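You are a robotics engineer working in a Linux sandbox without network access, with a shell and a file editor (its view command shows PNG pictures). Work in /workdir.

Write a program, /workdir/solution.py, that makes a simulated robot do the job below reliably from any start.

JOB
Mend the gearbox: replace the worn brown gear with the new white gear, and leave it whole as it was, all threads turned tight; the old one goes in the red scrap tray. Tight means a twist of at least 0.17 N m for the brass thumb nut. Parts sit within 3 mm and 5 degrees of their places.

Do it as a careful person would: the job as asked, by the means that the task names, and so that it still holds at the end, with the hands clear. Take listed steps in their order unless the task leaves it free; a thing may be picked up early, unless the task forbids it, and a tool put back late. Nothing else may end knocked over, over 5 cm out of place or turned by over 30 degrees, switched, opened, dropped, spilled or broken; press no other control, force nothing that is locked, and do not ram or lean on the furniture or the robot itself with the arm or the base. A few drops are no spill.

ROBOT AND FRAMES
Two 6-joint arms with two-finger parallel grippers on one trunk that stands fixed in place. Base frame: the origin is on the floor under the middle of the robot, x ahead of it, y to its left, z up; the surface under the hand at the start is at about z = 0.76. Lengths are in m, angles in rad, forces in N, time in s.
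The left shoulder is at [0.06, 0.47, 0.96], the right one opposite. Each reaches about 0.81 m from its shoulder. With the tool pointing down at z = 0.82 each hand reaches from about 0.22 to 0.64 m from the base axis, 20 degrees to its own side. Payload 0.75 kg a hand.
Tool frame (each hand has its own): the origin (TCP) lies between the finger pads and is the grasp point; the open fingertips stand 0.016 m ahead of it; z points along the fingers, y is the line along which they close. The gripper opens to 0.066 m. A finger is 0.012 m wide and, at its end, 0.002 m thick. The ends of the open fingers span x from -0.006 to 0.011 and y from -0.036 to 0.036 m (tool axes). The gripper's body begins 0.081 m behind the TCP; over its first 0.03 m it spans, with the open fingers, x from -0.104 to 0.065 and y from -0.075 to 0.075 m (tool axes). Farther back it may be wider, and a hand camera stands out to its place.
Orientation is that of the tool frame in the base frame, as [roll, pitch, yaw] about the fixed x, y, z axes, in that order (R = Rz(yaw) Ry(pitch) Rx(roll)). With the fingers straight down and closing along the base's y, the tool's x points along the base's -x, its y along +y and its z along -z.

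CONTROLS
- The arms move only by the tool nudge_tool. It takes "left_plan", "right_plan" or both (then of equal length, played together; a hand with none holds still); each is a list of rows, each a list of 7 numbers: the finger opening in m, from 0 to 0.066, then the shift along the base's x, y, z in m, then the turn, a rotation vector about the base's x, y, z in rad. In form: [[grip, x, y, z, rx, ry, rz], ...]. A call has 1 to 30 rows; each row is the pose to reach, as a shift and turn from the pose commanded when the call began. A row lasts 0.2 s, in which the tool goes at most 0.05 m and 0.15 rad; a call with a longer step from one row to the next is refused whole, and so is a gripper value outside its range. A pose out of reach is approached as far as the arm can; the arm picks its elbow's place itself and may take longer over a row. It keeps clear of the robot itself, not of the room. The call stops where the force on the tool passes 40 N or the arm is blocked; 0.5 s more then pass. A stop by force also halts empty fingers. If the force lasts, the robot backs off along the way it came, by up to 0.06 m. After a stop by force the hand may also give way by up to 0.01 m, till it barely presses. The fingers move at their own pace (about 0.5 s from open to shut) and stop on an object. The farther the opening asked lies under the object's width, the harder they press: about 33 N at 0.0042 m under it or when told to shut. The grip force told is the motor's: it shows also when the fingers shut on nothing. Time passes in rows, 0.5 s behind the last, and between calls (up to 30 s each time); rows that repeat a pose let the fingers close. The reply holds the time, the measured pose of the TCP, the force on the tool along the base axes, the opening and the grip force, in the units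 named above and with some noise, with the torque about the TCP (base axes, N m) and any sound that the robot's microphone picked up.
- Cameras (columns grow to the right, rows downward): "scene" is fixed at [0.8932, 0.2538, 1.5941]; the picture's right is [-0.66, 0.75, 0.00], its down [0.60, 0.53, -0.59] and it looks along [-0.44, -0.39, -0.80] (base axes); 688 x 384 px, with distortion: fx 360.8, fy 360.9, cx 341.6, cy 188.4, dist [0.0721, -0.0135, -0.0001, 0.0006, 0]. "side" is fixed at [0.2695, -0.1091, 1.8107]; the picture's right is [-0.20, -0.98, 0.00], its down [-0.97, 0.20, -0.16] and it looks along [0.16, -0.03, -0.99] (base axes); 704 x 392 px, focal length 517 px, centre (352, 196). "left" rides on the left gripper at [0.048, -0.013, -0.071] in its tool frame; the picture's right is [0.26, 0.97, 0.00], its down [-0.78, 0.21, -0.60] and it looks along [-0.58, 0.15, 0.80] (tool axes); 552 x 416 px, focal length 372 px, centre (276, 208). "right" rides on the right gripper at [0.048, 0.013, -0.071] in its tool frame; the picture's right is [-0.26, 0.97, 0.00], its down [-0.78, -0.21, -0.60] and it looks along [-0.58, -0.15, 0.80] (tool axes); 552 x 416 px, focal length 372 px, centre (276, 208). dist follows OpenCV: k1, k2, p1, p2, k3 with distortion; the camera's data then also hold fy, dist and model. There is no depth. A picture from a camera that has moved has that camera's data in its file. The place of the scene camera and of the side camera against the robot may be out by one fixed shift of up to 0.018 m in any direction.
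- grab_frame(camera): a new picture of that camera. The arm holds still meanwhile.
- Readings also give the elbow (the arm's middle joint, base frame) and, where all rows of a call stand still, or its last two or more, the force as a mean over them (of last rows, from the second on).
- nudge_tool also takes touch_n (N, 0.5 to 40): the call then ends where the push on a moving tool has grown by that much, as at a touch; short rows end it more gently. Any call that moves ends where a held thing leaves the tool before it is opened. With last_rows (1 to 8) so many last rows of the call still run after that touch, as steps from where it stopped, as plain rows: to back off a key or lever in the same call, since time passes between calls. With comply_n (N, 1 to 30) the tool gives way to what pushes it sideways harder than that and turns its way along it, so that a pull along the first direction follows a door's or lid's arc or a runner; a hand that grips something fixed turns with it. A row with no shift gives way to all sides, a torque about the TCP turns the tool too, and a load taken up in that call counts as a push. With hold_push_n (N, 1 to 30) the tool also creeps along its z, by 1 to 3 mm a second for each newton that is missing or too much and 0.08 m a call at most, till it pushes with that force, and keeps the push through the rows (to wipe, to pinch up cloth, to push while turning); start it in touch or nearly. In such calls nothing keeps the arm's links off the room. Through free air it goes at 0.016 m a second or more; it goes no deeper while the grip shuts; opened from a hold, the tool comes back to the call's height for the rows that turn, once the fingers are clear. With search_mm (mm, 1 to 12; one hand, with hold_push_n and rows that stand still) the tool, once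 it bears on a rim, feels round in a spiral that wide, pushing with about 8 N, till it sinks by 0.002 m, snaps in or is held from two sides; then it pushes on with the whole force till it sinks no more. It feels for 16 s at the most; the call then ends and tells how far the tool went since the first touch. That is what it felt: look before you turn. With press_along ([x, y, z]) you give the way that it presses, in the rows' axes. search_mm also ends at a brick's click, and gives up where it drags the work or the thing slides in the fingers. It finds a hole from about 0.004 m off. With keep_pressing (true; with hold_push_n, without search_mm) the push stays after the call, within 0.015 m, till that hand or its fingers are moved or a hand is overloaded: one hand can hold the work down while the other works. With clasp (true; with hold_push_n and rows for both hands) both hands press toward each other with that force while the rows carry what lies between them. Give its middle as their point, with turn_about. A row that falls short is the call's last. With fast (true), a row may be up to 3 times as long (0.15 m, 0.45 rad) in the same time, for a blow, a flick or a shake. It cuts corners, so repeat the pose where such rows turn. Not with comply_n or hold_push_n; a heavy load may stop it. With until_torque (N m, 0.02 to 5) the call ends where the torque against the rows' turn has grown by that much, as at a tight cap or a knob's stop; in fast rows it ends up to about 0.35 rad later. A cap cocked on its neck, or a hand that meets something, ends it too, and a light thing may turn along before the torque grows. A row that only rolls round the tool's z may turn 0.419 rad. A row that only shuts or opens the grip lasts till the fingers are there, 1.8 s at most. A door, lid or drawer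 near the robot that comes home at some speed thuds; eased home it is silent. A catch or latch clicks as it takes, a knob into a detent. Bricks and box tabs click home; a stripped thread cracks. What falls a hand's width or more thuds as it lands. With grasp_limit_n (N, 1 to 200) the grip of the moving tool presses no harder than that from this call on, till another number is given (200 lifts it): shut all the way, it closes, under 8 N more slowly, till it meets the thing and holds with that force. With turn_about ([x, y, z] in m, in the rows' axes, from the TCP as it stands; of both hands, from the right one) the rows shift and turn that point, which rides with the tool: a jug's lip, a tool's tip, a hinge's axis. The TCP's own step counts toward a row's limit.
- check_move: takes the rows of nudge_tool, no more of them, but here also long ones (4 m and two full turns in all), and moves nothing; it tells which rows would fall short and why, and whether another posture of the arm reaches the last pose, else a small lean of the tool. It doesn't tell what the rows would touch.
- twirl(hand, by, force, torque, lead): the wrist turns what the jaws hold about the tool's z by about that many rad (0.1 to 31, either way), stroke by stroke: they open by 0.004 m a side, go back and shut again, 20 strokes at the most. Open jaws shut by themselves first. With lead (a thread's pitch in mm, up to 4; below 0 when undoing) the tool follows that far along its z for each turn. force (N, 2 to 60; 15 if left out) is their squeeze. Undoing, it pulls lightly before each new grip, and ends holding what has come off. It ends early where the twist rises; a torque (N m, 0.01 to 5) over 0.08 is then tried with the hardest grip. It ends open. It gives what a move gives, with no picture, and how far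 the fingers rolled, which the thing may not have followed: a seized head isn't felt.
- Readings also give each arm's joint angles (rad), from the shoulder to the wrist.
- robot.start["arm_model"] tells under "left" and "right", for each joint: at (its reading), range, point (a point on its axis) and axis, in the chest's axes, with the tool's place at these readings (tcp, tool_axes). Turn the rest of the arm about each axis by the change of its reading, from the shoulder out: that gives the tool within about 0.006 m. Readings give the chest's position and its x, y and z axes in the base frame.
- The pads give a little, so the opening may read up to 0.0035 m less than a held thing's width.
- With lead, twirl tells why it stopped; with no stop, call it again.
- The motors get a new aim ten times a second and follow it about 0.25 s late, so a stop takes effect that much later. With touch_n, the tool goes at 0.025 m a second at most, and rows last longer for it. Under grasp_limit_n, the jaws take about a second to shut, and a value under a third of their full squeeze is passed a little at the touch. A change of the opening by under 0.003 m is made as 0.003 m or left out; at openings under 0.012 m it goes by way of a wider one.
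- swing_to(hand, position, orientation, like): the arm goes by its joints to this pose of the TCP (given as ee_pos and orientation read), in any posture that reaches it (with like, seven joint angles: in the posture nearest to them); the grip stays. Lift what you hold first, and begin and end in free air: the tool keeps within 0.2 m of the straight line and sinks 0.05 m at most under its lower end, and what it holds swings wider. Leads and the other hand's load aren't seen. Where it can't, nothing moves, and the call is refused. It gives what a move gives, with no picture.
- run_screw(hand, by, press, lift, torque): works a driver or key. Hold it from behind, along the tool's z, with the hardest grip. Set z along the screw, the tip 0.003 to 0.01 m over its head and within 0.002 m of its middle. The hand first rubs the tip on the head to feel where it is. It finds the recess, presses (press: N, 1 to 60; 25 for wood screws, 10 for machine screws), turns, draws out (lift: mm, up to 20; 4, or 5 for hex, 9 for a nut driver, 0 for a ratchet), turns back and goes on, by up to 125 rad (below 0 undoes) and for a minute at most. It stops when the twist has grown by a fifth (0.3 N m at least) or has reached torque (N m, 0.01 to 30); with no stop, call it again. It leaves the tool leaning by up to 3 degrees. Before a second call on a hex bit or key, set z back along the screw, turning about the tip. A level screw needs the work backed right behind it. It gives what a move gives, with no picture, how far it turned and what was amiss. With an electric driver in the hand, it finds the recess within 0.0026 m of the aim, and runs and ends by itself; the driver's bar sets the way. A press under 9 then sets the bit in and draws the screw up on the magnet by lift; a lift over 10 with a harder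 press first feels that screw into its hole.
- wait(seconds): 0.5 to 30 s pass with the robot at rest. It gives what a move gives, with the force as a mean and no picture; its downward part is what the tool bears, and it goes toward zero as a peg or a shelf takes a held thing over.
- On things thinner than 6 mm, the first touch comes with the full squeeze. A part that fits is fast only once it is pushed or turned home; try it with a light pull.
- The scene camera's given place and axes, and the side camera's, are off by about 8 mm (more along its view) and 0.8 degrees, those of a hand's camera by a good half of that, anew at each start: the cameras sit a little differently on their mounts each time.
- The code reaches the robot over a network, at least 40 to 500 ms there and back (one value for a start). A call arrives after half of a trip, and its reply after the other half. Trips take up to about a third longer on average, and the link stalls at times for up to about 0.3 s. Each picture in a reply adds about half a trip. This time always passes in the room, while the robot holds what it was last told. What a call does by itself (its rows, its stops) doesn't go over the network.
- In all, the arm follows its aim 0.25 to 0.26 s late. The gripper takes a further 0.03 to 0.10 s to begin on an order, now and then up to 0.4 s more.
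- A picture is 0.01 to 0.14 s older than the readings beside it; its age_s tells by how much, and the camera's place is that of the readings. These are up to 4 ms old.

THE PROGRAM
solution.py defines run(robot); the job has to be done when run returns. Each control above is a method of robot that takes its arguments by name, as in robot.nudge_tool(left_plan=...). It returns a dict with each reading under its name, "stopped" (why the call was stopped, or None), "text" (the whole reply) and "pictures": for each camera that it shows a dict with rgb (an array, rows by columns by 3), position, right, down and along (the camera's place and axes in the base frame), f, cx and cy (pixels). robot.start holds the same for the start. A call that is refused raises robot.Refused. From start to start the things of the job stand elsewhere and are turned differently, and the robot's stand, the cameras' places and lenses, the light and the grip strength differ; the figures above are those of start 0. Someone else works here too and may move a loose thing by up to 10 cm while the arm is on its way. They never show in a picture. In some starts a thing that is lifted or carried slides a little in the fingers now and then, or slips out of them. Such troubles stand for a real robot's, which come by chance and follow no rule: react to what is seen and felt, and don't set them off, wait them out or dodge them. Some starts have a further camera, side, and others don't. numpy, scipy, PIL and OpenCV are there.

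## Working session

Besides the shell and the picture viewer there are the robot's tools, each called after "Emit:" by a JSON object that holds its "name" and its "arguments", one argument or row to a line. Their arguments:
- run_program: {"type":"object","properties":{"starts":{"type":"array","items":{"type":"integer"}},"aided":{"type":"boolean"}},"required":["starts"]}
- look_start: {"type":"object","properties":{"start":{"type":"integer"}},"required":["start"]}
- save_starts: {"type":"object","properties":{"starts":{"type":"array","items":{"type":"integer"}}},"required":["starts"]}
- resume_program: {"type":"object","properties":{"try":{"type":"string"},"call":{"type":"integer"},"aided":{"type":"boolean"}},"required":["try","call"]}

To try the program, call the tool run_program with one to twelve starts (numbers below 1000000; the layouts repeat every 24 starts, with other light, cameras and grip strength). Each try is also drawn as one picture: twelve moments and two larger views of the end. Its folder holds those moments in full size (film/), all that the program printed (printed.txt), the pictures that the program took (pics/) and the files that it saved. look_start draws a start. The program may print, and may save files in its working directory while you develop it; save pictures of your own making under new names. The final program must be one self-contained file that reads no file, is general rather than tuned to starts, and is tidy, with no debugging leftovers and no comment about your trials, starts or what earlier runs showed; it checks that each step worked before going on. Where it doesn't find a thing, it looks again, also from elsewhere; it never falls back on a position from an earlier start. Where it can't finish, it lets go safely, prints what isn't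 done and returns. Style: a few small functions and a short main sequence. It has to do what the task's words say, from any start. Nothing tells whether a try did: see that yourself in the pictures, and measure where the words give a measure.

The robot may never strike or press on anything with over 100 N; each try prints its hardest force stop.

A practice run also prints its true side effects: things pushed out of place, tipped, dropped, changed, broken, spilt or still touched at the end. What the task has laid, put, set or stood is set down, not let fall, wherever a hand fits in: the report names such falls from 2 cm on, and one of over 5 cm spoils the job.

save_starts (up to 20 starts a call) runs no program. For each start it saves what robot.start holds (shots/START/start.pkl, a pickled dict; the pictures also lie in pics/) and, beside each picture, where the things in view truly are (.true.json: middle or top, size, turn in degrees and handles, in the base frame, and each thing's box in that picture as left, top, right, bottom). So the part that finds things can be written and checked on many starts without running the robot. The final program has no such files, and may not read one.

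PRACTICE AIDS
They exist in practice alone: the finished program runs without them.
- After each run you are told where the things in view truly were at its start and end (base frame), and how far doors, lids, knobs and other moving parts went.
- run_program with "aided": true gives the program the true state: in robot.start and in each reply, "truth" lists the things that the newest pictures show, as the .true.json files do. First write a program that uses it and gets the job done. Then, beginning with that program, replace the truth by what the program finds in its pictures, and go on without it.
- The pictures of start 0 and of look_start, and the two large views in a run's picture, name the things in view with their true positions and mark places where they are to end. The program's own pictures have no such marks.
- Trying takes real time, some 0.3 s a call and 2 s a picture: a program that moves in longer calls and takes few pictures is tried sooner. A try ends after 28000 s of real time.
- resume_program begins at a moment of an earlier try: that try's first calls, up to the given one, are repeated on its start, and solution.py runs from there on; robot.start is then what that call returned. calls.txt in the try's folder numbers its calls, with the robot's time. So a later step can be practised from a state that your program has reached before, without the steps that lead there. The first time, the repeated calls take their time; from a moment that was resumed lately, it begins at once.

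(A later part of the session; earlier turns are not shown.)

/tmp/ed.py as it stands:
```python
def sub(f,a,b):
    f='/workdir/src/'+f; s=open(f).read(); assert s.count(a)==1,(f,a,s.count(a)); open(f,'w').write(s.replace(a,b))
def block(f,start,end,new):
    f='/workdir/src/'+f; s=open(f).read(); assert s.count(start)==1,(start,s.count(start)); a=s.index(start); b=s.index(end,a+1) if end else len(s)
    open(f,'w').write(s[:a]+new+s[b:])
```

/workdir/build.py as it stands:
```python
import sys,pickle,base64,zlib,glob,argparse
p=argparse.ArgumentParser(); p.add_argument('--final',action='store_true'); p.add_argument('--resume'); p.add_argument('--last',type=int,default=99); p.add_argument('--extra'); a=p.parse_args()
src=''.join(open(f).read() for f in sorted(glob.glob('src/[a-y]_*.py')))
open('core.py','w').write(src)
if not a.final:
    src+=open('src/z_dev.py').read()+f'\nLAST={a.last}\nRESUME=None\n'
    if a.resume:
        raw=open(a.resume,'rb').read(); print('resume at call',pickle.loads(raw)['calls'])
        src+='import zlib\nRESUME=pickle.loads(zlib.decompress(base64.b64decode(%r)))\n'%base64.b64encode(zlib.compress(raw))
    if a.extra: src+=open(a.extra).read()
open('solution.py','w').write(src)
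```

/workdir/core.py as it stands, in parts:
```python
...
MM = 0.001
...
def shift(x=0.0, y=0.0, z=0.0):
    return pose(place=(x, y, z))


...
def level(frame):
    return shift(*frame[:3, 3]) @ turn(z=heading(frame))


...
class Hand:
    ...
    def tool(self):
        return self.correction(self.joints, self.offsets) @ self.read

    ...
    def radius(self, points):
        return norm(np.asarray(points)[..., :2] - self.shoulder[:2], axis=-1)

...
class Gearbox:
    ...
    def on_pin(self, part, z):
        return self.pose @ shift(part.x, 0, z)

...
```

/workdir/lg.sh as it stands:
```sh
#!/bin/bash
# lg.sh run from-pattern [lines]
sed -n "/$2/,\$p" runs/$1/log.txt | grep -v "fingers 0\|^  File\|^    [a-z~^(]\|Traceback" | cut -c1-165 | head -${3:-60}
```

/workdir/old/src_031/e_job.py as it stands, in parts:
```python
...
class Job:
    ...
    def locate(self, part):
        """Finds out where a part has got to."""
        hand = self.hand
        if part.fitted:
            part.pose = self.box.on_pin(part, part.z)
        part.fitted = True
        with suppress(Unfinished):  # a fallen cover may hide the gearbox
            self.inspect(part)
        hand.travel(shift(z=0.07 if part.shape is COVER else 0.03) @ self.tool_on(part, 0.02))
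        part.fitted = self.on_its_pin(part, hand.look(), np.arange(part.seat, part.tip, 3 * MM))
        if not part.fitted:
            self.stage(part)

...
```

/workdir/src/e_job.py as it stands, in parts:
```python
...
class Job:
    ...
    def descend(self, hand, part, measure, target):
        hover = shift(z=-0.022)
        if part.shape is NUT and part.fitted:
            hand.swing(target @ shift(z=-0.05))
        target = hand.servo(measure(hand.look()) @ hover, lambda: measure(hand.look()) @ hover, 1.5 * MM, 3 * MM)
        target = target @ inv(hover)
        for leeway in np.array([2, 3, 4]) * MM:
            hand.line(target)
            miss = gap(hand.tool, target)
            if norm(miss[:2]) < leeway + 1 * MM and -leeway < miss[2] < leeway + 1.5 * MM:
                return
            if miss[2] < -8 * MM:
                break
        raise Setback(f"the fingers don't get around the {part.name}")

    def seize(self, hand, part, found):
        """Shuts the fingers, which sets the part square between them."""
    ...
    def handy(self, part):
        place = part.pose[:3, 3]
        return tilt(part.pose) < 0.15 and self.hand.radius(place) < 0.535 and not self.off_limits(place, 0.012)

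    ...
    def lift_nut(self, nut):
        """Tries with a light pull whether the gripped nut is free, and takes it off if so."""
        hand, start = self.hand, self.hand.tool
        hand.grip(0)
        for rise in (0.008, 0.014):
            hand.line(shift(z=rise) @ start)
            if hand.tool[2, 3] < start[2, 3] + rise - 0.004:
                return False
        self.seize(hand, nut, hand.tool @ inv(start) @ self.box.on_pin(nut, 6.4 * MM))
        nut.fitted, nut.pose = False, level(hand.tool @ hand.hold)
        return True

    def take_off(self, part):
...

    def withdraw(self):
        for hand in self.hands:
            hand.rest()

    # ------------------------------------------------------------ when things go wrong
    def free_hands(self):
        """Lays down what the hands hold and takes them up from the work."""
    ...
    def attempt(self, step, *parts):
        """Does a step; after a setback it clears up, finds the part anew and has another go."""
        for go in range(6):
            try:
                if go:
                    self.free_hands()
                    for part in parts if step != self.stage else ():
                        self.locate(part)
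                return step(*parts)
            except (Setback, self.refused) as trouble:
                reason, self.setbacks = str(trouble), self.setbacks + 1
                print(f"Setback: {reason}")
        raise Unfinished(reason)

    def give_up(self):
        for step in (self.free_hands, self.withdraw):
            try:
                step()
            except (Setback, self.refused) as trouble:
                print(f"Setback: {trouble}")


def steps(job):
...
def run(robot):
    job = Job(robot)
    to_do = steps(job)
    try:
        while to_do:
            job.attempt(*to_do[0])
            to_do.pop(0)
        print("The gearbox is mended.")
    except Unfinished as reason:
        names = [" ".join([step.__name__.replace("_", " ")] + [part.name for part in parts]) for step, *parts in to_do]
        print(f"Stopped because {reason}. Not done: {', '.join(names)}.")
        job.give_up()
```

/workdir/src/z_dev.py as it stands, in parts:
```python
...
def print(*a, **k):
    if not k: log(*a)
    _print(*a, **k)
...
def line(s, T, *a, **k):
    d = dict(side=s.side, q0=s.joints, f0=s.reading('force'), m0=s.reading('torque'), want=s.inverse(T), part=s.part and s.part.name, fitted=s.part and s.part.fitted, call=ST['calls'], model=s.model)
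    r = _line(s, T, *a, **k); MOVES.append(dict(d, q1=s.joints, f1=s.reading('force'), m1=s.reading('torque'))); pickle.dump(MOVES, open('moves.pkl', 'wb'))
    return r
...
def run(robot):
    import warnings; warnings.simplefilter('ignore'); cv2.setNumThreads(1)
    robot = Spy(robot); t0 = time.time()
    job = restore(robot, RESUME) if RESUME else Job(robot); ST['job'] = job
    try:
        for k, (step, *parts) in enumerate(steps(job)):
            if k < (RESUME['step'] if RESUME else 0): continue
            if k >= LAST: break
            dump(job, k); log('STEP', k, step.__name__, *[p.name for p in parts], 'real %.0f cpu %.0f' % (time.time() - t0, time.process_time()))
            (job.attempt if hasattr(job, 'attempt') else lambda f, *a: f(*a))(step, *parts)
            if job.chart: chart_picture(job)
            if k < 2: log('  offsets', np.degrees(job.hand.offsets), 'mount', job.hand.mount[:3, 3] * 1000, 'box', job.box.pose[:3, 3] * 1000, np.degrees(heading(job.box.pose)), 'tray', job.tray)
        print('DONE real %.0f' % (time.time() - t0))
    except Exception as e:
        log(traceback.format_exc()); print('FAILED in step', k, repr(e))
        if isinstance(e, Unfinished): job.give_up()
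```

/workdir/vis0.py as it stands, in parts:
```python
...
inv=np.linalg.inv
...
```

```bash
cd /workdir && mkdir -p old/src_033 && cp src/* old/src_033/ && cat > /tmp/e1.py <<'E'
import sys; sys.path.insert(0,'/tmp')
from ed import *
sub('e_job.py','self.hand.radius(place) < 0.535 and','self.hand.radius(place) < 0.555 and')
sub('e_job.py','''        for rise in (0.008, 0.014):
            hand.line(shift(z=rise) @ start)
            if hand.tool[2, 3] < start[2, 3] + rise - 0.004:
                return False
        self.seize(hand, nut, hand.tool @ inv(start) @ self.box.on_pin(nut, 6.4 * MM))
        nut.fitted, nut.pose = False, level(hand.tool @ hand.hold)
        return True
''','''        for pull in (0.008, 0.014, 0.014):
            hand.line(shift(z=pull) @ start)
            rise = hand.tool[2, 3] - start[2, 3]
            if not 0.004 < rise < 0.01:
                break
        if rise >= 0.01:
            self.seize(hand, nut, hand.tool @ inv(start) @ self.box.on_pin(nut, 6.4 * MM))
            nut.fitted, nut.pose = False, level(hand.tool @ hand.hold)
        return not nut.fitted
''')
sub('e_job.py','''        for leeway in np.array([2, 3, 4]) * MM:
            hand.line(target)
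''','''        for go, leeway in enumerate(np.array([2, 3, 4, 4]) * MM):
            hand.line(target)
''')
sub('e_job.py','''            if miss[2] < -8 * MM:
                break
''','''            if miss[2] < -8 * MM and not go:  # the fingertips have landed on something
                break
''')
sub('e_job.py','''    def withdraw(self):
        for hand in self.hands:
''','''    def withdraw(self):
        self.free_hands()
        for hand in self.hands:
''')
sub('e_job.py','''
    def give_up(self):
        for step in (self.free_hands, self.withdraw):
            try:
                step()
            except (Setback, self.refused) as trouble:
                print(f"Setback: {trouble}")
''','')
sub('e_job.py','''        job.give_up()''','''        with suppress(Unfinished):
            job.attempt(job.withdraw)''')
sub('e_job.py','except (Setback, self.refused) as trouble:','except (Setback, self.refused, ValueError) as trouble:')
sub('z_dev.py','''        if isinstance(e, Unfinished): job.give_up()''','''        if isinstance(e, Unfinished):
            with suppress(Unfinished): job.attempt(job.withdraw)''')
E
python /tmp/e1.py && python build.py && python -c "import solution" ; rm -f log.txt; tail -45 src/e_job.py
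```

```text
                except Setback:  # it has slipped out, or is caught on something
                    self.let_go(hand)
            if hand.part:
                hand.part.fitted = False
                self.set_down(hand, self.free_spot(hand.part, None if hand is self.hand else hand))
            elif not hand.resting:
                hand.grip(min(0.066, max(0.036, hand.width + 0.01)))
                hand.line(hand.tool @ shift(z=-0.04))

    def attempt(self, step, *parts):
        """Does a step; after a setback it clears up, finds the part anew and has another go."""
        for go in range(6):
            try:
                if go:
                    self.free_hands()
                    for part in parts if step != self.stage else ():
                        self.locate(part)
                return step(*parts)
            except (Setback, self.refused, ValueError) as trouble:
                reason, self.setbacks = str(trouble), self.setbacks + 1
                print(f"Setback: {reason}")
        raise Unfinished(reason)


def steps(job):
    box = job.box
    off = [box.knob, *box.nuts, box.cover, box.collar]
    return ([(job.prepare,), (job.stage, box.new)]
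            + [(job.take_off, part) for part in off] + [(job.scrap, box.worn)]
            + [(job.put_on, part) for part in [box.new] + off[::-1]] + [(job.withdraw,)])


def run(robot):
    job = Job(robot)
    to_do = steps(job)
    try:
        while to_do:
            job.attempt(*to_do[0])
            to_do.pop(0)
        print("The gearbox is mended.")
    except Unfinished as reason:
        names = [" ".join([step.__name__.replace("_", " ")] + [part.name for part in parts]) for step, *parts in to_do]
        print(f"Stopped because {reason}. Not done: {', '.join(names)}.")
        with suppress(Unfinished):
            job.attempt(job.withdraw)
```

Emit:
{"name": "run_program", "arguments": {
  "starts": [200,201,202,203,204,205,206,207,208,209,210,211]
}}

```text
start 200: the program ran to its end; ended at 1366 s after 700 calls; force stops 0; side effects: none; picture: runs/034_start200/film.png
truly, at the start (base frame, m): motor on its service plate middle [0.509, -0.205, 0.818], turned -85.0 degrees; new white gear middle [0.419, 0.053, 0.779], turned -40.0 degrees; gearbox cover middle [0.488, -0.141, 0.831], turned -85.0 degrees; brass thumb nut middle [0.484, -0.095, 0.855], turned -85.0 degrees; brass thumb nut middle [0.492, -0.187, 0.855], turned -85.0 degrees; pull knob middle [0.489, -0.149, 0.877], turned -85.0 degrees; red scrap tray top [0.333, -0.294, 0.764], turned -79.0 degrees; service board middle [0.438, 0.109, 0.768], turned -90.0 degrees; red scrap tray middle [0.333, -0.294, 0.774], turned -79.0 degrees
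truly, at the end (base frame, m): motor on its service plate middle [0.508, -0.204, 0.818], turned -85.0 degrees; new white gear middle [0.488, -0.149, 0.818], turned -26.0 degrees; gearbox cover middle [0.487, -0.14, 0.831], turned -85.0 degrees; brass thumb nut middle [0.483, -0.095, 0.855], turned 159.0 degrees; brass thumb nut middle [0.491, -0.186, 0.855], turned 138.0 degrees; pull knob middle [0.488, -0.148, 0.877], turned -85.0 degrees; worn brown gear middle [0.335, -0.296, 0.774], turned -152.0 degrees; red scrap tray top [0.333, -0.294, 0.764], turned -79.0 degrees; red scrap tray middle [0.333, -0.294, 0.774], turned -79.0 degrees; test block lid middle [0.572, 0.35, 0.79], turned to -0.0 degrees (shut 0.0, open 100.0); new black capacitor middle [0.603, 0.619, 0.769], turned -20.0 degrees; quick-connect test block middle [0.58, 0.35, 0.781], turned -90.0 degrees
truly, parts that move: test block lid turns from 0 (shut) to 100 (open) degrees: -0 at the start, -0 to -0 on the way, -0 at the end; meter test key slides from 0 (shut) to 2 (open) mm: -0 at the start, -0 to -0 on the way, -0 at the end; upper loop-side guard clip turns from 0 (shut) to 80 (open) degrees: 80 at the start, 80 to 80 on the way, 80 at the end; fan head turns from 0 (shut) to 35 (open) degrees: 0.1 at the start, 0.1 to 0.1 on the way, 0.1 at the end; lower loop-side guard clip turns from 0 (shut) to 80 (open) degrees: 80 at the start, 80 to 80 on the way, 80 at the end; fan rotor turns from 0 (shut) to 360 (open) degrees: -0.1 at the start, -0.1 to -0.1 on the way, -0.1 at the end
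Setback: the collar is not where it was
DONE real 2216

start 201: the program ran to its end; ended at 1335 s after 742 calls; force stops 0; side effects: none; picture: runs/034_start201/film.png
truly, at the start (base frame, m): motor on its service plate middle [0.49, -0.127, 0.818], turned -85.0 degrees; new white gear middle [0.306, 0.104, 0.779], turned 65.0 degrees; gearbox cover middle [0.469, -0.064, 0.831], turned -85.0 degrees; brass thumb nut middle [0.465, -0.018, 0.855], turned -85.0 degrees; brass thumb nut middle [0.473, -0.11, 0.855], turned -85.0 degrees; pull knob middle [0.47, -0.072, 0.877], turned -85.0 degrees; red scrap tray top [0.306, -0.233, 0.764], turned -85.0 degrees; service board middle [0.412, 0.176, 0.768], turned -84.0 degrees; red scrap tray middle [0.306, -0.233, 0.774], turned -85.0 degrees
truly, at the end (base frame, m): motor on its service plate middle [0.483, -0.127, 0.818], turned -82.0 degrees; new white gear middle [0.46, -0.073, 0.818], turned 104.0 degrees; gearbox cover middle [0.459, -0.065, 0.831], turned -82.0 degrees; brass thumb nut middle [0.452, -0.02, 0.855], turned 40.0 degrees; brass thumb nut middle [0.466, -0.111, 0.855], turned 117.0 degrees; pull knob middle [0.46, -0.073, 0.877], turned -82.0 degrees; worn brown gear middle [0.306, -0.23, 0.774], turned -138.0 degrees; red scrap tray top [0.306, -0.233, 0.764], turned -85.0 degrees; test block lid middle [0.572, 0.45, 0.79], turned to -0.0 degrees (shut 0.0, open 100.0); new white capacitor middle [0.531, 0.687, 0.769], turned -70.0 degrees; red scrap tray middle [0.306, -0.233, 0.774], turned -85.0 degrees; quick-connect test block middle [0.58, 0.45, 0.781], turned -90.0 degrees; new black capacitor middle [0.603, 0.719, 0.769], turned -20.0 degrees
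truly, parts that move: test block lid turns from 0 (shut) to 100 (open) degrees: -0 at the start, -0 to -0 on the way, -0 at the end; meter test key slides from 0 (shut) to 2 (open) mm: -0 at the start, -0 to -0 on the way, -0 at the end; upper loop-side guard clip turns from 0 (shut) to 80 (open) degrees: 80 at the start, 80 to 80 on the way, 80 at the end; fan head turns from 0 (shut) to 35 (open) degrees: 0.1 at the start, 0.1 to 0.1 on the way, 0.1 at the end; fan tilt joint turns from 0 (shut) to 25 (open) degrees: -0 at the start, -0 to -0 on the way, -0 at the end
DONE real 2211

start 202: the program ran to its end; ended at 1292 s after 661 calls; force stops 0; side effects: none; picture: runs/034_start202/film.png
truly, at the start (base frame, m): motor on its service plate middle [0.485, -0.2, 0.818], turned -85.0 degrees; new white gear middle [0.367, 0.104, 0.779], turned -77.0 degrees; gearbox cover middle [0.464, -0.137, 0.831], turned -85.0 degrees; brass thumb nut middle [0.46, -0.091, 0.855], turned -85.0 degrees; brass thumb nut middle [0.468, -0.183, 0.855], turned -85.0 degrees; pull knob middle [0.465, -0.145, 0.877], turned -85.0 degrees; red scrap tray top [0.329, -0.236, 0.764], turned -85.0 degrees; service board middle [0.401, 0.101, 0.768], turned -75.0 degrees; red scrap tray middle [0.329, -0.236, 0.774], turned -85.0 degrees
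truly, at the end (base frame, m): motor on its service plate middle [0.478, -0.2, 0.818], turned -82.0 degrees; new white gear middle [0.456, -0.146, 0.818], turned -51.0 degrees; gearbox cover middle [0.455, -0.138, 0.831], turned -82.0 degrees; brass thumb nut middle [0.448, -0.093, 0.855], turned 144.0 degrees; brass thumb nut middle [0.461, -0.184, 0.855], turned 136.0 degrees; pull knob middle [0.456, -0.146, 0.877], turned -82.0 degrees; worn brown gear middle [0.33, -0.236, 0.774], turned -137.0 degrees; red scrap tray top [0.329, -0.236, 0.764], turned -85.0 degrees; new white capacitor middle [0.531, 0.637, 0.769], turned -70.0 degrees; test block lid middle [0.572, 0.4, 0.79], turned to -0.0 degrees (shut 0.0, open 100.0); red scrap tray middle [0.329, -0.236, 0.774], turned -85.0 degrees; quick-connect test block middle [0.58, 0.4, 0.781], turned -90.0 degrees; new black capacitor middle [0.603, 0.669, 0.769], turned -20.0 degrees
truly, parts that move: test block lid turns from 0 (shut) to 100 (open) degrees: -0 at the start, -0 to -0 on the way, -0 at the end; meter test key slides from 0 (shut) to 2 (open) mm: -0 at the start, -0 to -0 on the way, -0 at the end; upper loop-side guard clip turns from 0 (shut) to 80 (open) degrees: 80 at the start, 80 to 80 on the way, 80 at the end; fan head turns from 0 (shut) to 35 (open) degrees: 0.1 at the start, 0.1 to 0.1 on the way, 0.1 at the end; fan tilt joint turns from 0 (shut) to 25 (open) degrees: -0 at the start, -0 to -0 on the way, -0 at the end; lower loop-side guard clip turns from 0 (shut) to 80 (open) degrees: 80 at the start, 80 to 80 on the way, 80 at the end
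DONE real 2210

start 203: the program ran to its end; ended at 1511 s after 717 calls; force stops 0; side effects: none; picture: runs/034_start203/film.png
truly, at the start (base frame, m): motor on its service plate middle [0.494, -0.148, 0.818], turned -87.0 degrees; new white gear middle [0.321, 0.156, 0.779], turned 26.0 degrees; gearbox cover middle [0.476, -0.084, 0.831], turned -87.0 degrees; brass thumb nut middle [0.474, -0.038, 0.855], turned -87.0 degrees; brass thumb nut middle [0.478, -0.13, 0.855], turned -87.0 degrees; pull knob middle [0.476, -0.092, 0.877], turned -87.0 degrees; red scrap tray top [0.338, -0.197, 0.764], turned -83.0 degrees; service board middle [0.423, 0.175, 0.768], turned -73.0 degrees; red scrap tray middle [0.338, -0.197, 0.774], turned -83.0 degrees
truly, at the end (base frame, m): motor on its service plate middle [0.49, -0.148, 0.818], turned -85.0 degrees; new white gear middle [0.47, -0.093, 0.818], turned 52.0 degrees; gearbox cover middle [0.469, -0.084, 0.831], turned -85.0 degrees; brass thumb nut middle [0.465, -0.039, 0.855], turned 34.0 degrees; brass thumb nut middle [0.473, -0.13, 0.855], turned 157.0 degrees; pull knob middle [0.47, -0.093, 0.877], turned -86.0 degrees; worn brown gear middle [0.339, -0.196, 0.774], turned -131.0 degrees; red scrap tray top [0.338, -0.197, 0.764], turned -83.0 degrees; test block lid middle [0.573, 0.45, 0.79], turned to -0.0 degrees (shut 0.0, open 100.0); new white capacitor middle [0.531, 0.687, 0.769], turned -70.0 degrees; quick-connect test block middle [0.58, 0.45, 0.781], turned -90.0 degrees; red scrap tray middle [0.338, -0.197, 0.774], turned -83.0 degrees; new black capacitor middle [0.603, 0.719, 0.769], turned -20.0 degrees
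truly, parts that move: test block lid turns from 0 (shut) to 100 (open) degrees: -0 at the start, -0 to -0 on the way, -0 at the end; meter test key slides from 0 (shut) to 2 (open) mm: -0 at the start, -0 to -0 on the way, -0 at the end; upper loop-side guard clip turns from 0 (shut) to 80 (open) degrees: 80 at the start, 80 to 80 on the way, 80 at the end; fan head turns from 0 (shut) to 35 (open) degrees: 0.1 at the start, 0.1 to 0.1 on the way, 0.1 at the end; fan tilt joint turns from 0 (shut) to 25 (open) degrees: -0 at the start, -0 to -0 on the way, -0 at the end
DONE real 2362

start 204: the program ran to its end; ended at 1368 s after 677 calls; force stops 0; side effects: none; picture: runs/034_start204/film.png
truly, at the start (base frame, m): motor on its service plate middle [0.47, -0.226, 0.818], turned -89.0 degrees; new white gear middle [0.406, 0.092, 0.779], turned 161.0 degrees; gearbox cover middle [0.455, -0.161, 0.831], turned -89.0 degrees; brass thumb nut middle [0.454, -0.115, 0.855], turned -89.0 degrees; brass thumb nut middle [0.455, -0.207, 0.855], turned -89.0 degrees; pull knob middle [0.455, -0.169, 0.877], turned -89.0 degrees; red scrap tray top [0.332, -0.271, 0.764], turned -93.0 degrees; new white capacitor middle [0.531, 0.587, 0.769], turned -70.0 degrees; test block lid middle [0.573, 0.35, 0.79], turned to -0.0 degrees (shut 0.0, open 100.0); quick-connect test block middle [0.58, 0.35, 0.781], turned -90.0 degrees; new black capacitor middle [0.603, 0.619, 0.769], turned -20.0 degrees; meter test key middle [0.558, 0.7, 0.798], slid to -0.0 (shut 0.0, open 0.002); red scrap tray middle [0.332, -0.271, 0.774], turned -93.0 degrees; capacitor meter middle [0.63, 0.7, 0.783], turned -90.0 degrees
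truly, at the end (base frame, m): motor on its service plate middle [0.469, -0.225, 0.818], turned -89.0 degrees; new white gear middle [0.453, -0.169, 0.818], turned 167.0 degrees; gearbox cover middle [0.453, -0.16, 0.831], turned -89.0 degrees; brass thumb nut middle [0.452, -0.114, 0.855], turned 152.0 degrees; brass thumb nut middle [0.454, -0.206, 0.855], turned 135.0 degrees; pull knob middle [0.453, -0.168, 0.877], turned -90.0 degrees; worn brown gear middle [0.329, -0.274, 0.774], turned -180.0 degrees; red scrap tray top [0.332, -0.271, 0.764], turned -93.0 degrees; new white capacitor middle [0.531, 0.587, 0.769], turned -70.0 degrees; red scrap tray middle [0.332, -0.271, 0.774], turned -93.0 degrees; meter test key middle [0.558, 0.7, 0.798], slid to -0.0 (shut 0.0, open 0.002); test block lid middle [0.573, 0.35, 0.79], turned to -0.0 degrees (shut 0.0, open 100.0); new black capacitor middle [0.603, 0.619, 0.769], turned -20.0 degrees
truly, parts that move: test block lid turns from 0 (shut) to 100 (open) degrees: -0 at the start, -0 to -0 on the way, -0 at the end; meter test key slides from 0 (shut) to 2 (open) mm: -0 at the start, -0 to -0 on the way, -0 at the end; upper loop-side guard clip turns from 0 (shut) to 80 (open) degrees: 80 at the start, 80 to 80 on the way, 80 at the end; fan head turns from 0 (shut) to 35 (open) degrees: 0.1 at the start, 0.1 to 0.1 on the way, 0.1 at the end
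DONE real 2197

start 205: the program ran to its end; ended at 1512 s after 719 calls; force stops 0; side effects: none; picture: runs/034_start205/film.png
truly, at the start (base frame, m): motor on its service plate middle [0.499, -0.137, 0.818], turned -91.0 degrees; new white gear middle [0.36, 0.166, 0.779], turned -78.0 degrees; gearbox cover middle [0.485, -0.072, 0.831], turned -91.0 degrees; brass thumb nut middle [0.486, -0.026, 0.855], turned -91.0 degrees; brass thumb nut middle [0.485, -0.118, 0.855], turned -91.0 degrees; pull knob middle [0.485, -0.08, 0.877], turned -91.0 degrees; red scrap tray top [0.329, -0.214, 0.764], turned -103.0 degrees; red scrap tray middle [0.329, -0.214, 0.774], turned -103.0 degrees; service board middle [0.391, 0.225, 0.768], turned -92.0 degrees; upper loop-side guard clip middle [0.783, -0.174, 1.06], turned to 80.0 degrees (shut 0.0, open 80.0); red motor lead middle [0.755, -0.297, 0.832]; taped splice middle [0.714, -0.407, 0.765], turned -90.0 degrees; leaflet middle [0.729, 0.147, 0.893], turned -89.0 degrees; fan head middle [0.819, -0.304, 0.861], turned to 0.1 degrees (shut 0.0, open 35.0)
truly, at the end (base frame, m): motor on its service plate middle [0.498, -0.134, 0.818], turned -91.0 degrees; new white gear middle [0.484, -0.077, 0.818], turned -68.0 degrees; gearbox cover middle [0.484, -0.068, 0.831], turned -91.0 degrees; brass thumb nut middle [0.485, -0.023, 0.855], turned 132.0 degrees; brass thumb nut middle [0.483, -0.115, 0.855], turned 98.0 degrees; pull knob middle [0.484, -0.077, 0.877], turned -91.0 degrees; worn brown gear middle [0.328, -0.21, 0.774], turned -135.0 degrees; red scrap tray top [0.329, -0.214, 0.764], turned -103.0 degrees; test block lid middle [0.573, 0.45, 0.79], turned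 to -0.0 degrees (shut 0.0, open 100.0); quick-connect test block middle [0.58, 0.45, 0.781], turned -90.0 degrees; red scrap tray middle [0.329, -0.214, 0.774], turned -103.0 degrees; service board middle [0.391, 0.225, 0.768], turned -92.0 degrees
truly, parts that move: upper loop-side guard clip turns from 0 (shut) to 80 (open) degrees: 80 at the start, 80 to 80 on the way, 80 at the end; fan head turns from 0 (shut) to 35 (open) degrees: 0.1 at the start, 0.1 to 0.1 on the way, 0.1 at the end; test block lid turns from 0 (shut) to 100 (open) degrees: -0 at the start, -0 to -0 on the way, -0 at the end; meter test key slides from 0 (shut) to 2 (open) mm: -0 at the start, -0 to -0 on the way, -0 at the end; fan tilt joint turns from 0 (shut) to 25 (open) degrees: -0 at the start, -0 to -0 on the way, -0 at the end; lower loop-side guard clip turns from 0 (shut) to 80 (open) degrees: 80 at the start, 80 to 80 on the way, 80 at the end
DONE real 2434

start 206: the program ran to its end; ended at 1280 s after 646 calls; force stops 0; side effects: none; picture: runs/034_start206/film.png
truly, at the start (base frame, m): motor on its service plate middle [0.515, -0.221, 0.818], turned -90.0 degrees; new white gear middle [0.422, 0.098, 0.779], turned -149.0 degrees; gearbox cover middle [0.5, -0.156, 0.831], turned -90.0 degrees; brass thumb nut middle [0.5, -0.11, 0.855], turned -90.0 degrees; brass thumb nut middle [0.5, -0.202, 0.855], turned -90.0 degrees; pull knob middle [0.5, -0.164, 0.877], turned -90.0 degrees; red scrap tray top [0.354, -0.227, 0.764], turned -95.0 degrees; service board middle [0.428, 0.174, 0.768], turned -97.0 degrees; red scrap tray middle [0.354, -0.227, 0.774], turned -95.0 degrees
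truly, at the end (base frame, m): motor on its service plate middle [0.511, -0.221, 0.818], turned -88.0 degrees; new white gear middle [0.494, -0.164, 0.818], turned -146.0 degrees; gearbox cover middle [0.494, -0.156, 0.831], turned -89.0 degrees; brass thumb nut middle [0.493, -0.11, 0.855], turned 160.0 degrees; brass thumb nut middle [0.496, -0.202, 0.855], turned 152.0 degrees; pull knob middle [0.495, -0.164, 0.877], turned -89.0 degrees; worn brown gear middle [0.356, -0.224, 0.774], turned -145.0 degrees; red scrap tray top [0.354, -0.227, 0.764], turned -95.0 degrees; new white capacitor middle [0.531, 0.637, 0.769], turned -70.0 degrees; test block lid middle [0.572, 0.4, 0.79], turned to -0.0 degrees (shut 0.0, open 100.0); red scrap tray middle [0.354, -0.227, 0.774], turned -95.0 degrees; quick-connect test block middle [0.58, 0.4, 0.781], turned -90.0 degrees; new black capacitor middle [0.603, 0.669, 0.769], turned -20.0 degrees
truly, parts that move: test block lid turns from 0 (shut) to 100 (open) degrees: -0 at the start, -0 to -0 on the way, -0 at the end; meter test key slides from 0 (shut) to 2 (open) mm: -0 at the start, -0 to -0 on the way, -0 at the end; upper loop-side guard clip turns from 0 (shut) to 80 (open) degrees: 80 at the start, 80 to 80 on the way, 80 at the end; fan head turns from 0 (shut) to 35 (open) degrees: 0.1 at the start, 0.1 to 0.1 on the way, 0.1 at the end
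DONE real 2106

start 207: the program ran to its end; ended at 1252 s after 660 calls; force stops 0; side effects: none; picture: runs/034_start207/film.png
truly, at the start (base frame, m): motor on its service plate middle [0.541, -0.209, 0.818], turned -100.0 degrees; new white gear middle [0.339, 0.099, 0.779], turned -57.0 degrees; gearbox cover middle [0.538, -0.143, 0.831], turned -100.0 degrees; brass thumb nut middle [0.546, -0.097, 0.855], turned -100.0 degrees; brass thumb nut middle [0.529, -0.188, 0.855], turned -100.0 degrees; pull knob middle [0.536, -0.15, 0.877], turned -100.0 degrees; red scrap tray top [0.382, -0.256, 0.764], turned -94.0 degrees; red scrap tray middle [0.382, -0.256, 0.774], turned -94.0 degrees; service board middle [0.451, 0.174, 0.768], turned -84.0 degrees
truly, at the end (base frame, m): motor on its service plate middle [0.537, -0.208, 0.818], turned -98.0 degrees; new white gear middle [0.53, -0.15, 0.818], turned -37.0 degrees; gearbox cover middle [0.531, -0.141, 0.831], turned -98.0 degrees; brass thumb nut middle [0.538, -0.096, 0.855], turned 38.0 degrees; brass thumb nut middle [0.525, -0.187, 0.855], turned 118.0 degrees; pull knob middle [0.53, -0.149, 0.877], turned -99.0 degrees; red scrap tray top [0.382, -0.256, 0.764], turned -94.0 degrees; red scrap tray middle [0.382, -0.256, 0.774], turned -94.0 degrees; new white capacitor middle [0.581, 0.637, 0.769], turned -70.0 degrees; test block lid middle [0.622, 0.4, 0.79], turned to -0.0 degrees (shut 0.0, open 100.0); quick-connect test block middle [0.63, 0.4, 0.781], turned -90.0 degrees
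truly, parts that move: test block lid turns from 0 (shut) to 100 (open) degrees: -0 at the start, -0 to -0 on the way, -0 at the end; meter test key slides from 0 (shut) to 2 (open) mm: -0 at the start, -0 to -0 on the way, -0 at the end; upper loop-side guard clip turns from 0 (shut) to 80 (open) degrees: 80 at the start, 80 to 80 on the way, 80 at the end; fan head turns from 0 (shut) to 35 (open) degrees: 0.1 at the start, 0.1 to 0.1 on the way, 0.1 at the end; lower loop-side guard clip turns from 0 (shut) to 80 (open) degrees: 80 at the start, 80 to 80 on the way, 80 at the end; fan rotor turns from 0 (shut) to 360 (open) degrees: -0.1 at the start, -0.1 to -0.1 on the way, -0.1 at the end
DONE real 2171

start 208: the program ran to its end; ended at 1398 s after 701 calls; force stops 0; side effects: none; picture: runs/034_start208/film.png
truly, at the start (base frame, m): motor on its service plate middle [0.508, -0.168, 0.818], turned -87.0 degrees; new white gear middle [0.446, 0.109, 0.779], turned 137.0 degrees; gearbox cover middle [0.49, -0.104, 0.831], turned -87.0 degrees; brass thumb nut middle [0.488, -0.058, 0.855], turned -87.0 degrees; brass thumb nut middle [0.492, -0.15, 0.855], turned -87.0 degrees; pull knob middle [0.49, -0.112, 0.877], turned -87.0 degrees; red scrap tray top [0.31, -0.186, 0.764], turned -87.0 degrees; red scrap tray middle [0.31, -0.186, 0.774], turned -87.0 degrees; service board middle [0.4, 0.192, 0.768], turned -74.0 degrees
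truly, at the end (base frame, m): motor on its service plate middle [0.502, -0.167, 0.818], turned -85.0 degrees; new white gear middle [0.482, -0.112, 0.818], turned 165.0 degrees; gearbox cover middle [0.481, -0.103, 0.831], turned -85.0 degrees; brass thumb nut middle [0.477, -0.058, 0.855], turned 42.0 degrees; brass thumb nut middle [0.486, -0.15, 0.855], turned 155.0 degrees; pull knob middle [0.482, -0.112, 0.877], turned -85.0 degrees; worn brown gear middle [0.31, -0.182, 0.774], turned -131.0 degrees; red scrap tray top [0.31, -0.185, 0.764], turned -87.0 degrees; test block lid middle [0.572, 0.45, 0.79], turned to -0.0 degrees (shut 0.0, open 100.0); new white capacitor middle [0.531, 0.687, 0.769], turned -70.0 degrees; quick-connect test block middle [0.58, 0.45, 0.781], turned -90.0 degrees; red scrap tray middle [0.31, -0.185, 0.774], turned -87.0 degrees; service board middle [0.4, 0.192, 0.768], turned -74.0 degrees; new black capacitor middle [0.603, 0.719, 0.769], turned -20.0 degrees
truly, parts that move: test block lid turns from 0 (shut) to 100 (open) degrees: -0 at the start, -0 to -0 on the way, -0 at the end; meter test key slides from 0 (shut) to 2 (open) mm: -0 at the start, -0 to -0 on the way, -0 at the end; upper loop-side guard clip turns from 0 (shut) to 80 (open) degrees: 80 at the start, 80 to 80 on the way, 80 at the end; fan head turns from 0 (shut) to 35 (open) degrees: 0.1 at the start, 0.1 to 0.1 on the way, 0.1 at the end; fan tilt joint turns from 0 (shut) to 25 (open) degrees: -0 at the start, -0 to -0 on the way, -0 at the end
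DONE real 2220

start 209: the program ran to its end; ended at 1248 s after 669 calls; force stops 0; side effects: none; picture: runs/034_start209/film.png
truly, at the start (base frame, m): motor on its service plate middle [0.491, -0.205, 0.818], turned -97.0 degrees; new white gear middle [0.3, 0.041, 0.779], turned -168.0 degrees; gearbox cover middle [0.484, -0.139, 0.831], turned -97.0 degrees; brass thumb nut middle [0.49, -0.093, 0.855], turned -97.0 degrees; brass thumb nut middle [0.478, -0.184, 0.855], turned -97.0 degrees; pull knob middle [0.483, -0.147, 0.877], turned -97.0 degrees; red scrap tray top [0.31, -0.302, 0.764], turned -98.0 degrees; service board middle [0.406, 0.097, 0.768], turned -76.0 degrees; red scrap tray middle [0.31, -0.302, 0.774], turned -98.0 degrees
truly, at the end (base frame, m): motor on its service plate middle [0.488, -0.204, 0.818], turned -96.0 degrees; new white gear middle [0.479, -0.146, 0.818], turned -154.0 degrees; gearbox cover middle [0.48, -0.138, 0.831], turned -96.0 degrees; brass thumb nut middle [0.484, -0.092, 0.855], turned 98.0 degrees; brass thumb nut middle [0.475, -0.184, 0.855], turned 140.0 degrees; pull knob middle [0.479, -0.146, 0.877], turned -96.0 degrees; worn brown gear middle [0.312, -0.305, 0.774], turned -153.0 degrees; red scrap tray top [0.31, -0.302, 0.764], turned -98.0 degrees; new white capacitor middle [0.531, 0.587, 0.769], turned -70.0 degrees; red scrap tray middle [0.31, -0.302, 0.774], turned -98.0 degrees; meter test key middle [0.558, 0.7, 0.798], slid to -0.0 (shut 0.0, open 0.002); test block lid middle [0.572, 0.35, 0.79], turned to -0.0 degrees (shut 0.0, open 100.0); new black capacitor middle [0.603, 0.619, 0.769], turned -20.0 degrees; quick-connect test block middle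 [0.58, 0.35, 0.781], turned -90.0 degrees; insulating tape middle [0.52, 0.8, 0.769], turned -90.0 degrees
truly, parts that move: meter test key slides from 0 (shut) to 2 (open) mm: -0 at the start, -0 to -0 on the way, -0 at the end; test block lid turns from 0 (shut) to 100 (open) degrees: -0 at the start, -0 to -0 on the way, -0 at the end; upper loop-side guard clip turns from 0 (shut) to 80 (open) degrees: 80 at the start, 80 to 80 on the way, 80 at the end; fan head turns from 0 (shut) to 35 (open) degrees: 0.1 at the start, 0.1 to 0.1 on the way, 0.1 at the end
DONE real 2105

start 210: the program ran to its end; ended at 2386 s after 791 calls; force stops 0; side effects: new gear on the floor; picture: runs/034_start210/film.png
truly, at the start (base frame, m): motor on its service plate middle [0.532, -0.154, 0.818], turned -88.0 degrees; new white gear middle [0.408, 0.127, 0.779], turned 137.0 degrees; gearbox cover middle [0.515, -0.089, 0.831], turned -88.0 degrees; brass thumb nut middle [0.513, -0.043, 0.855], turned -88.0 degrees; brass thumb nut middle [0.517, -0.135, 0.855], turned -88.0 degrees; pull knob middle [0.515, -0.097, 0.877], turned -88.0 degrees; red scrap tray top [0.371, -0.191, 0.764], turned -83.0 degrees; new white capacitor middle [0.581, 0.687, 0.769], turned -70.0 degrees; red scrap tray middle [0.371, -0.191, 0.774], turned -83.0 degrees; meter test key middle [0.608, 0.8, 0.798], slid to -0.0 (shut 0.0, open 0.002); new black capacitor middle [0.653, 0.719, 0.769], turned -20.0 degrees; test block lid middle [0.623, 0.45, 0.79], turned to -0.0 degrees (shut 0.0, open 100.0); insulating tape middle [0.57, 0.9, 0.769], turned -90.0 degrees; quick-connect test block middle [0.63, 0.45, 0.781], turned -90.0 degrees; capacitor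 meter middle [0.68, 0.8, 0.783], turned -90.0 degrees
truly, at the end (base frame, m): motor on its service plate middle [0.531, -0.154, 0.818], turned -87.0 degrees; new white gear middle [0.762, -0.416, 0.017], turned -4.0 degrees; clutch collar middle [0.35, -0.317, 0.766], turned -154.0 degrees; gearbox cover middle [0.384, -0.498, 0.775], turned 149.0 degrees; brass thumb nut middle [0.482, -0.419, 0.769], turned 31.0 degrees; brass thumb nut middle [0.56, -0.41, 0.769], turned 115.0 degrees; pull knob middle [0.416, -0.37, 0.773], turned -165.0 degrees; worn brown gear middle [0.369, -0.184, 0.774], turned -138.0 degrees; red scrap tray top [0.371, -0.191, 0.764], turned -83.0 degrees; test block lid middle [0.623, 0.45, 0.79], turned to -0.0 degrees (shut 0.0, open 100.0); new white capacitor middle [0.581, 0.687, 0.769], turned -70.0 degrees; quick-connect test block middle [0.63, 0.45, 0.781], turned -90.0 degrees; red scrap tray middle [0.371, -0.191, 0.774], turned -83.0 degrees; service board middle [0.473, 0.222, 0.768], turned -98.0 degrees
truly, parts that move: meter test key slides from 0 (shut) to 2 (open) mm: -0 at the start, -0 to -0 on the way, -0 at the end; test block lid turns from 0 (shut) to 100 (open) degrees: -0 at the start, -0 to -0 on the way, -0 at the end; upper loop-side guard clip turns from 0 (shut) to 80 (open) degrees: 80 at the start, 80 to 80 on the way, 80 at the end; fan head turns from 0 (shut) to 35 (open) degrees: 0.1 at the start, 0.1 to 0.1 on the way, 0.1 at the end; fan tilt joint turns from 0 (shut) to 25 (open) degrees: -0 at the start, -0 to -0 on the way, -0 at the end
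Setback: the fingers don't get around the new gear
Setback: the new gear slipped out of the fingers
Setback: the new gear can't be found
Setback: the new gear can't be found
Setback: the new gear can't be found
Setback: the new gear can't be found
Setback: the new gear can't be found
FAILED in step 8 Unfinished("the new gear can't be found")

start 211: the program ran to its end; ended at 1163 s after 659 calls; force stops 0; side effects: none; picture: runs/034_start211/film.png
truly, at the start (base frame, m): motor on its service plate middle [0.508, 0.096, 0.818], turned -90.0 degrees; new white gear middle [0.369, 0.363, 0.779], turned 91.0 degrees; gearbox cover middle [0.493, 0.161, 0.831], turned -90.0 degrees; brass thumb nut middle [0.493, 0.207, 0.855], turned -90.0 degrees; brass thumb nut middle [0.493, 0.115, 0.855], turned -90.0 degrees; pull knob middle [0.493, 0.153, 0.877], turned -90.0 degrees; red scrap tray top [0.337, -0.004, 0.764], turned -96.0 degrees; red scrap tray middle [0.337, -0.004, 0.774], turned -96.0 degrees; service board middle [0.425, 0.41, 0.768], turned -78.0 degrees
truly, at the end (base frame, m): motor on its service plate middle [0.505, 0.097, 0.818], turned -89.0 degrees; new white gear middle [0.49, 0.154, 0.818], turned 23.0 degrees; gearbox cover middle [0.489, 0.163, 0.831], turned -89.0 degrees; brass thumb nut middle [0.488, 0.208, 0.855], turned 149.0 degrees; brass thumb nut middle [0.49, 0.116, 0.855], turned 141.0 degrees; pull knob middle [0.489, 0.154, 0.877], turned -88.0 degrees; worn brown gear middle [0.337, -0.007, 0.774], turned -60.0 degrees; red scrap tray top [0.337, -0.004, 0.764], turned -96.0 degrees; service board middle [0.425, 0.41, 0.768], turned -78.0 degrees; test block lid middle [0.573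, 0.65, 0.79], turned to -0.0 degrees (shut 0.0, open 100.0); quick-connect test block middle [0.58, 0.65, 0.781], turned -90.0 degrees
truly, parts that move: test block lid turns from 0 (shut) to 100 (open) degrees: -0 at the start, -0 to -0 on the way, -0 at the end; upper loop-side guard clip turns from 0 (shut) to 80 (open) degrees: 80 at the start, 80 to 80 on the way, 80 at the end; fan head turns from 0 (shut) to 35 (open) degrees: 0.1 at the start, 0.1 to 0.1 on the way, 0.1 at the end; fan rotor turns from 0 (shut) to 360 (open) degrees: -0.1 at the start, -0.1 to -0.1 on the way, -0.1 at the end
DONE real 1981
```

```bash
cd /workdir && ./lg.sh 034_start210 "STEP 8" 75 | cut -c1-190; grep -n "spot new gear\|FOUND new" runs/034_start210/log.txt | head -5
```

```text
[330 p93 t664] STEP 8 put_on new gear real 1215 cpu 76
[332 p94 t668]       track GEAR 0.75 at [325.3 -27.  757.3] tilt 0.1 yaw 3.4
[333 p94 t671]     settle miss [-2.1  1.9  0.1] r W [319.5 -33.3 807.9] z[ 6.1 14.4] F[1.8 2.5 2.3] w35.7
[334 p95 t671]       track GEAR 0.89 at [325.1 -26.2 756.3] tilt 0.1 yaw 3.5
[335 p95 t674]     settle miss [ 1.5 -0.5 -1. ] r W [322.9 -35.  805.8] z[ 5.9 13.8] F[-1.9 -2.5  1.7] w35.7
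[336 p96 t674]       track GEAR 0.87 at [325.2 -26.  756.2] tilt 0.1 yaw 3.4
[337 p96 t677]     line miss [-0.5 -2.8 -1.1] r W [323.4 -31.8 784.5] z[ 5.9 13.7] F[-4.4 -9.3  4.1] w35.7
[338 p96 t678]     grip r W [323.4 -31.3 784.7] z[ 5.9 13.8] F[-5.1 -9.4  1.9] w14.1 ff 32.5
[339 p97 t678]       fit GEAR 0.84 at [325.7 -25.8 755.9] tilt 0.1 yaw 3.0
[339 p97 t678]     hold [ 1.76  0.1  29.32] tilt [-15.12   0.06]
[340 p97 t681]     line miss [-0.5  0.7 -3.2] r W [323.  -30.7 801.5] z[ 6.1 13.6] F[-0.2 -1.3 -5.7] w14.1
[341 p97 t683]       STOP stopped in row 7 (right hand): the held thing left the tool; the commanded pose is now the measured one
[341 p97 t683]       SOUND ['heard: thud, thud'] [('heard', 'thud, thud')]
[341 p97 t683] Setback: the new gear slipped out of the fingers
[343 p97 t685]     grip r W [408.8 -51.8 948.6] z[ 3.5 15.9] F[-2.3 -2.6 -1.3] w45.8 ff 0.0
[344 p97 t687]     grip r W [409.8 -51.5 948.7] z[ 3.8 15.9] F[2.  2.3 0.9] w55.9 ff 0.0
[345 p97 t690]     line miss [1.2 1.7 1.8] r W [408.3 -60.9 988.9] z[ 3.9 16.3] F[-0.3  0.4 -5.6] w55.9
[347 p98 t693]       track box 0.80 at [515.9 -83.  840.5] tilt 0.2 yaw -86.6
[349 p99 t696]       track box 0.79 at [517.2 -83.3 840.6] yaw -86.7 
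[349 p99 t696]       match GEAR 0.24 at [519.6 -91.6 869.2] tilt 0.0 yaw -88.6
[349 p99 t696]    ON PIN new gear [ 0.47  1.92 28.67] 0.24 tilt 0.0
[351 p100 t700]       spot new gear 0.29 at [486.5 -48.2 809.5] tilt 22.2
[353 p101 t709]       spot new gear 0.34 at [550.9 -77.3 790.3] tilt 95.8
[356 p102 t723]       spot new gear 0.38 at [522.2 -89.1 775. ] tilt 20.8
[359 p103 t738]       spot new gear 0.34 at [532.9 -63.5 779.8] tilt 22.5
[361 p104 t746]       spot new gear 0.18 at [ 504.9 -114.7  786.5] tilt 86.2
[363 p105 t754]       spot new gear 0.28 at [523.6 -72.5 773.4] tilt 18.8
[365 p106 t762]       spot new gear 0.40 at [ 525.1 -136.1  839.1] tilt 130.1
[368 p107 t775]       spot new gear 0.24 at [498.7 -57.8 791.2] tilt 136.1
[370 p108 t782]       spot new gear 0.34 at [699.9 235.  764.6] tilt 20.0
[372 p109 t790]       spot new gear 0.24 at [585.8 257.8 773.4] tilt 24.4
[374 p110 t798]       spot new gear 0.13 at [322.6 196.  781.9] tilt 126.0
[376 p111 t806]       spot new gear 0.36 at [ 536.  -109.5  780.1] tilt 92.4
[379 p112 t820]       spot new gear 0.26 at [496.7 -46.9 766.7] tilt 23.6
[381 p113 t827]       spot new gear 0.31 at [500.  -60.  826.1] tilt 92.7
[384 p114 t840]       spot new gear 0.25 at [690.7 222.7 776.2] tilt 22.7
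[386 p115 t848]       spot new gear 0.05 at [464.8 269.2 778.7] tilt 126.0
[388 p116 t856]       spot new gear 0.27 at [542.6 420.1 773.9] tilt 22.7
[391 p117 t867]       spot new gear 0.34 at [ 539.1 -130.2  785.8] tilt 89.5
[393 p118 t876]       spot new gear 0.07 at [ 362.6 -180.1  782. ] tilt 129.0
[395 p119 t884]       spot new gear 0.27 at [514.2 -31.2 774.9] tilt 23.3
[398 p120 t895]       spot new gear 0.37 at [649.1 438.7 762.3] tilt 17.2
[400 p121 t904]       spot new gear 0.17 at [225.6 626.9 783.9] tilt 124.1
[403 p122 t914]       spot new gear 0.22 at [ 650.1 -502.8  768.2] tilt 18.5
[406 p123 t925]       spot new gear 0.26 at [563.1 658.  785.1] tilt 134.3
[409 p124 t936]       spot new gear 0.06 at [ 370.4 -443.6  782.2] tilt 89.5
[411 p125 t945]       spot new gear 0.07 at [ 539.4 -254.2  779.4] tilt 132.0
[414 p126 t955]       spot new gear 0.19 at [647.9 700.6 766.8] tilt 25.3
[416 p127 t963]       spot new gear 0.20 at [262.6 724.2 784.2] tilt 127.5
[419 p128 t973]       spot new gear 0.26 at [ 646.4 -489.6  767.9] tilt 23.8
[421 p129 t981]       spot new gear 0.09 at [ 258.9 -623.3  783.5] tilt 87.3
[423 p130 t989]       spot new gear 0.01 at [ 356.7 -503.5  779.6] tilt 88.2
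[425 p131 t996]       spot new gear 0.14 at [ 630.2 -790.5  764.7] tilt 1.7
[427 p132 t1004]       spot new gear 0.05 at [ 269.9 -727.   785. ] tilt 90.1
[429 p133 t1011]       spot new gear 0.16 at [ 644.8 -719.3  782.8] tilt 129.1
[429 p133 t1011] Setback: the new gear can't be found
[430 p133 t1017]     grip r W [ 385.6 -657.3  938. ] z[-0.1  0.1] F[-5.2  3.7 -0.4] w65.7 ff 0.0
[431 p133 t1021]     line miss [ 1.7 -1.1  0.2] r W [ 387.3 -658.5  978.2] z[-0.2  0.2] F[-0.4  1.1 -5.9] w65.7
[433 p134 t1025]       track box 0.83 at [516.3 -83.3 840.5] tilt 0.3 yaw -86.6
[435 p135 t1028]       track box 0.76 at [517.2 -83.4 840.6] yaw -86.6 
[435 p135 t1028]       match GEAR 0.26 at [519.4 -91.2 817.2] tilt 0.0 yaw -77.6
[435 p135 t1028]    ON PIN new gear [ -0.1    1.78 -23.4 ] 0.26 tilt 0.0
[437 p136 t1032]       spot new gear 0.33 at [488.5 -46.3 808.1] tilt 23.4
[439 p137 t1040]       spot new gear 0.30 at [ 519.5 -136.8  826.1] tilt 91.6
[442 p138 t1056]       spot new gear 0.37 at [529.3 -97.4 781.6] tilt 89.1
[445 p139 t1070]       spot new gear 0.35 at [484.6 -45.6 808.8] tilt 20.4
[447 p140 t1077]       spot new gear 0.20 at [ 505.6 -132.5  783.2] tilt 97.7
[449 p141 t1085]       spot new gear 0.26 at [521.8 -73.6 775.1] tilt 20.6
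[451 p142 t1093]       spot new gear 0.28 at [ 569.7 -114.3  770.9] tilt 23.6
[454 p143 t1107]       spot new gear 0.20 at [594.9 161.8 772.8] tilt 26.1
[456 p144 t1114]       spot new gear 0.34 at [634.1  94.7 773.6] tilt 19.0
[459 p145 t1128]       spot new gear 0.13 at [457.9 -23.7 788.7] tilt 128.0
[461 p146 t1135]       spot new gear 0.19 at [ 544.6 -120.9  812.7] tilt 130.9
[464 p147 t1148]       spot new gear 0.38 at [706.6 222.9 764.2] tilt 18.0
[466 p148 t1157]       spot new gear 0.21 at [441.4 125.6 783. ] tilt 120.0
66:[37 p18 t70]       spot new gear 0.65 at [395.3 123.9 771.3] tilt 3.8
67:[39 p19 t79]       spot new gear 0.64 at [402.5 129.7 778. ] tilt 176.8
68:[39 p19 t79]    FOUND new gear [402.47 129.69 777.95] tilt 177 G [-217.29 -106.55  -63.29]
69:[39 p19 t79]   spot new gear [368. -56. 760.]
70:[39 p19 t79]   spot new gear [326. -23. 760.]
```

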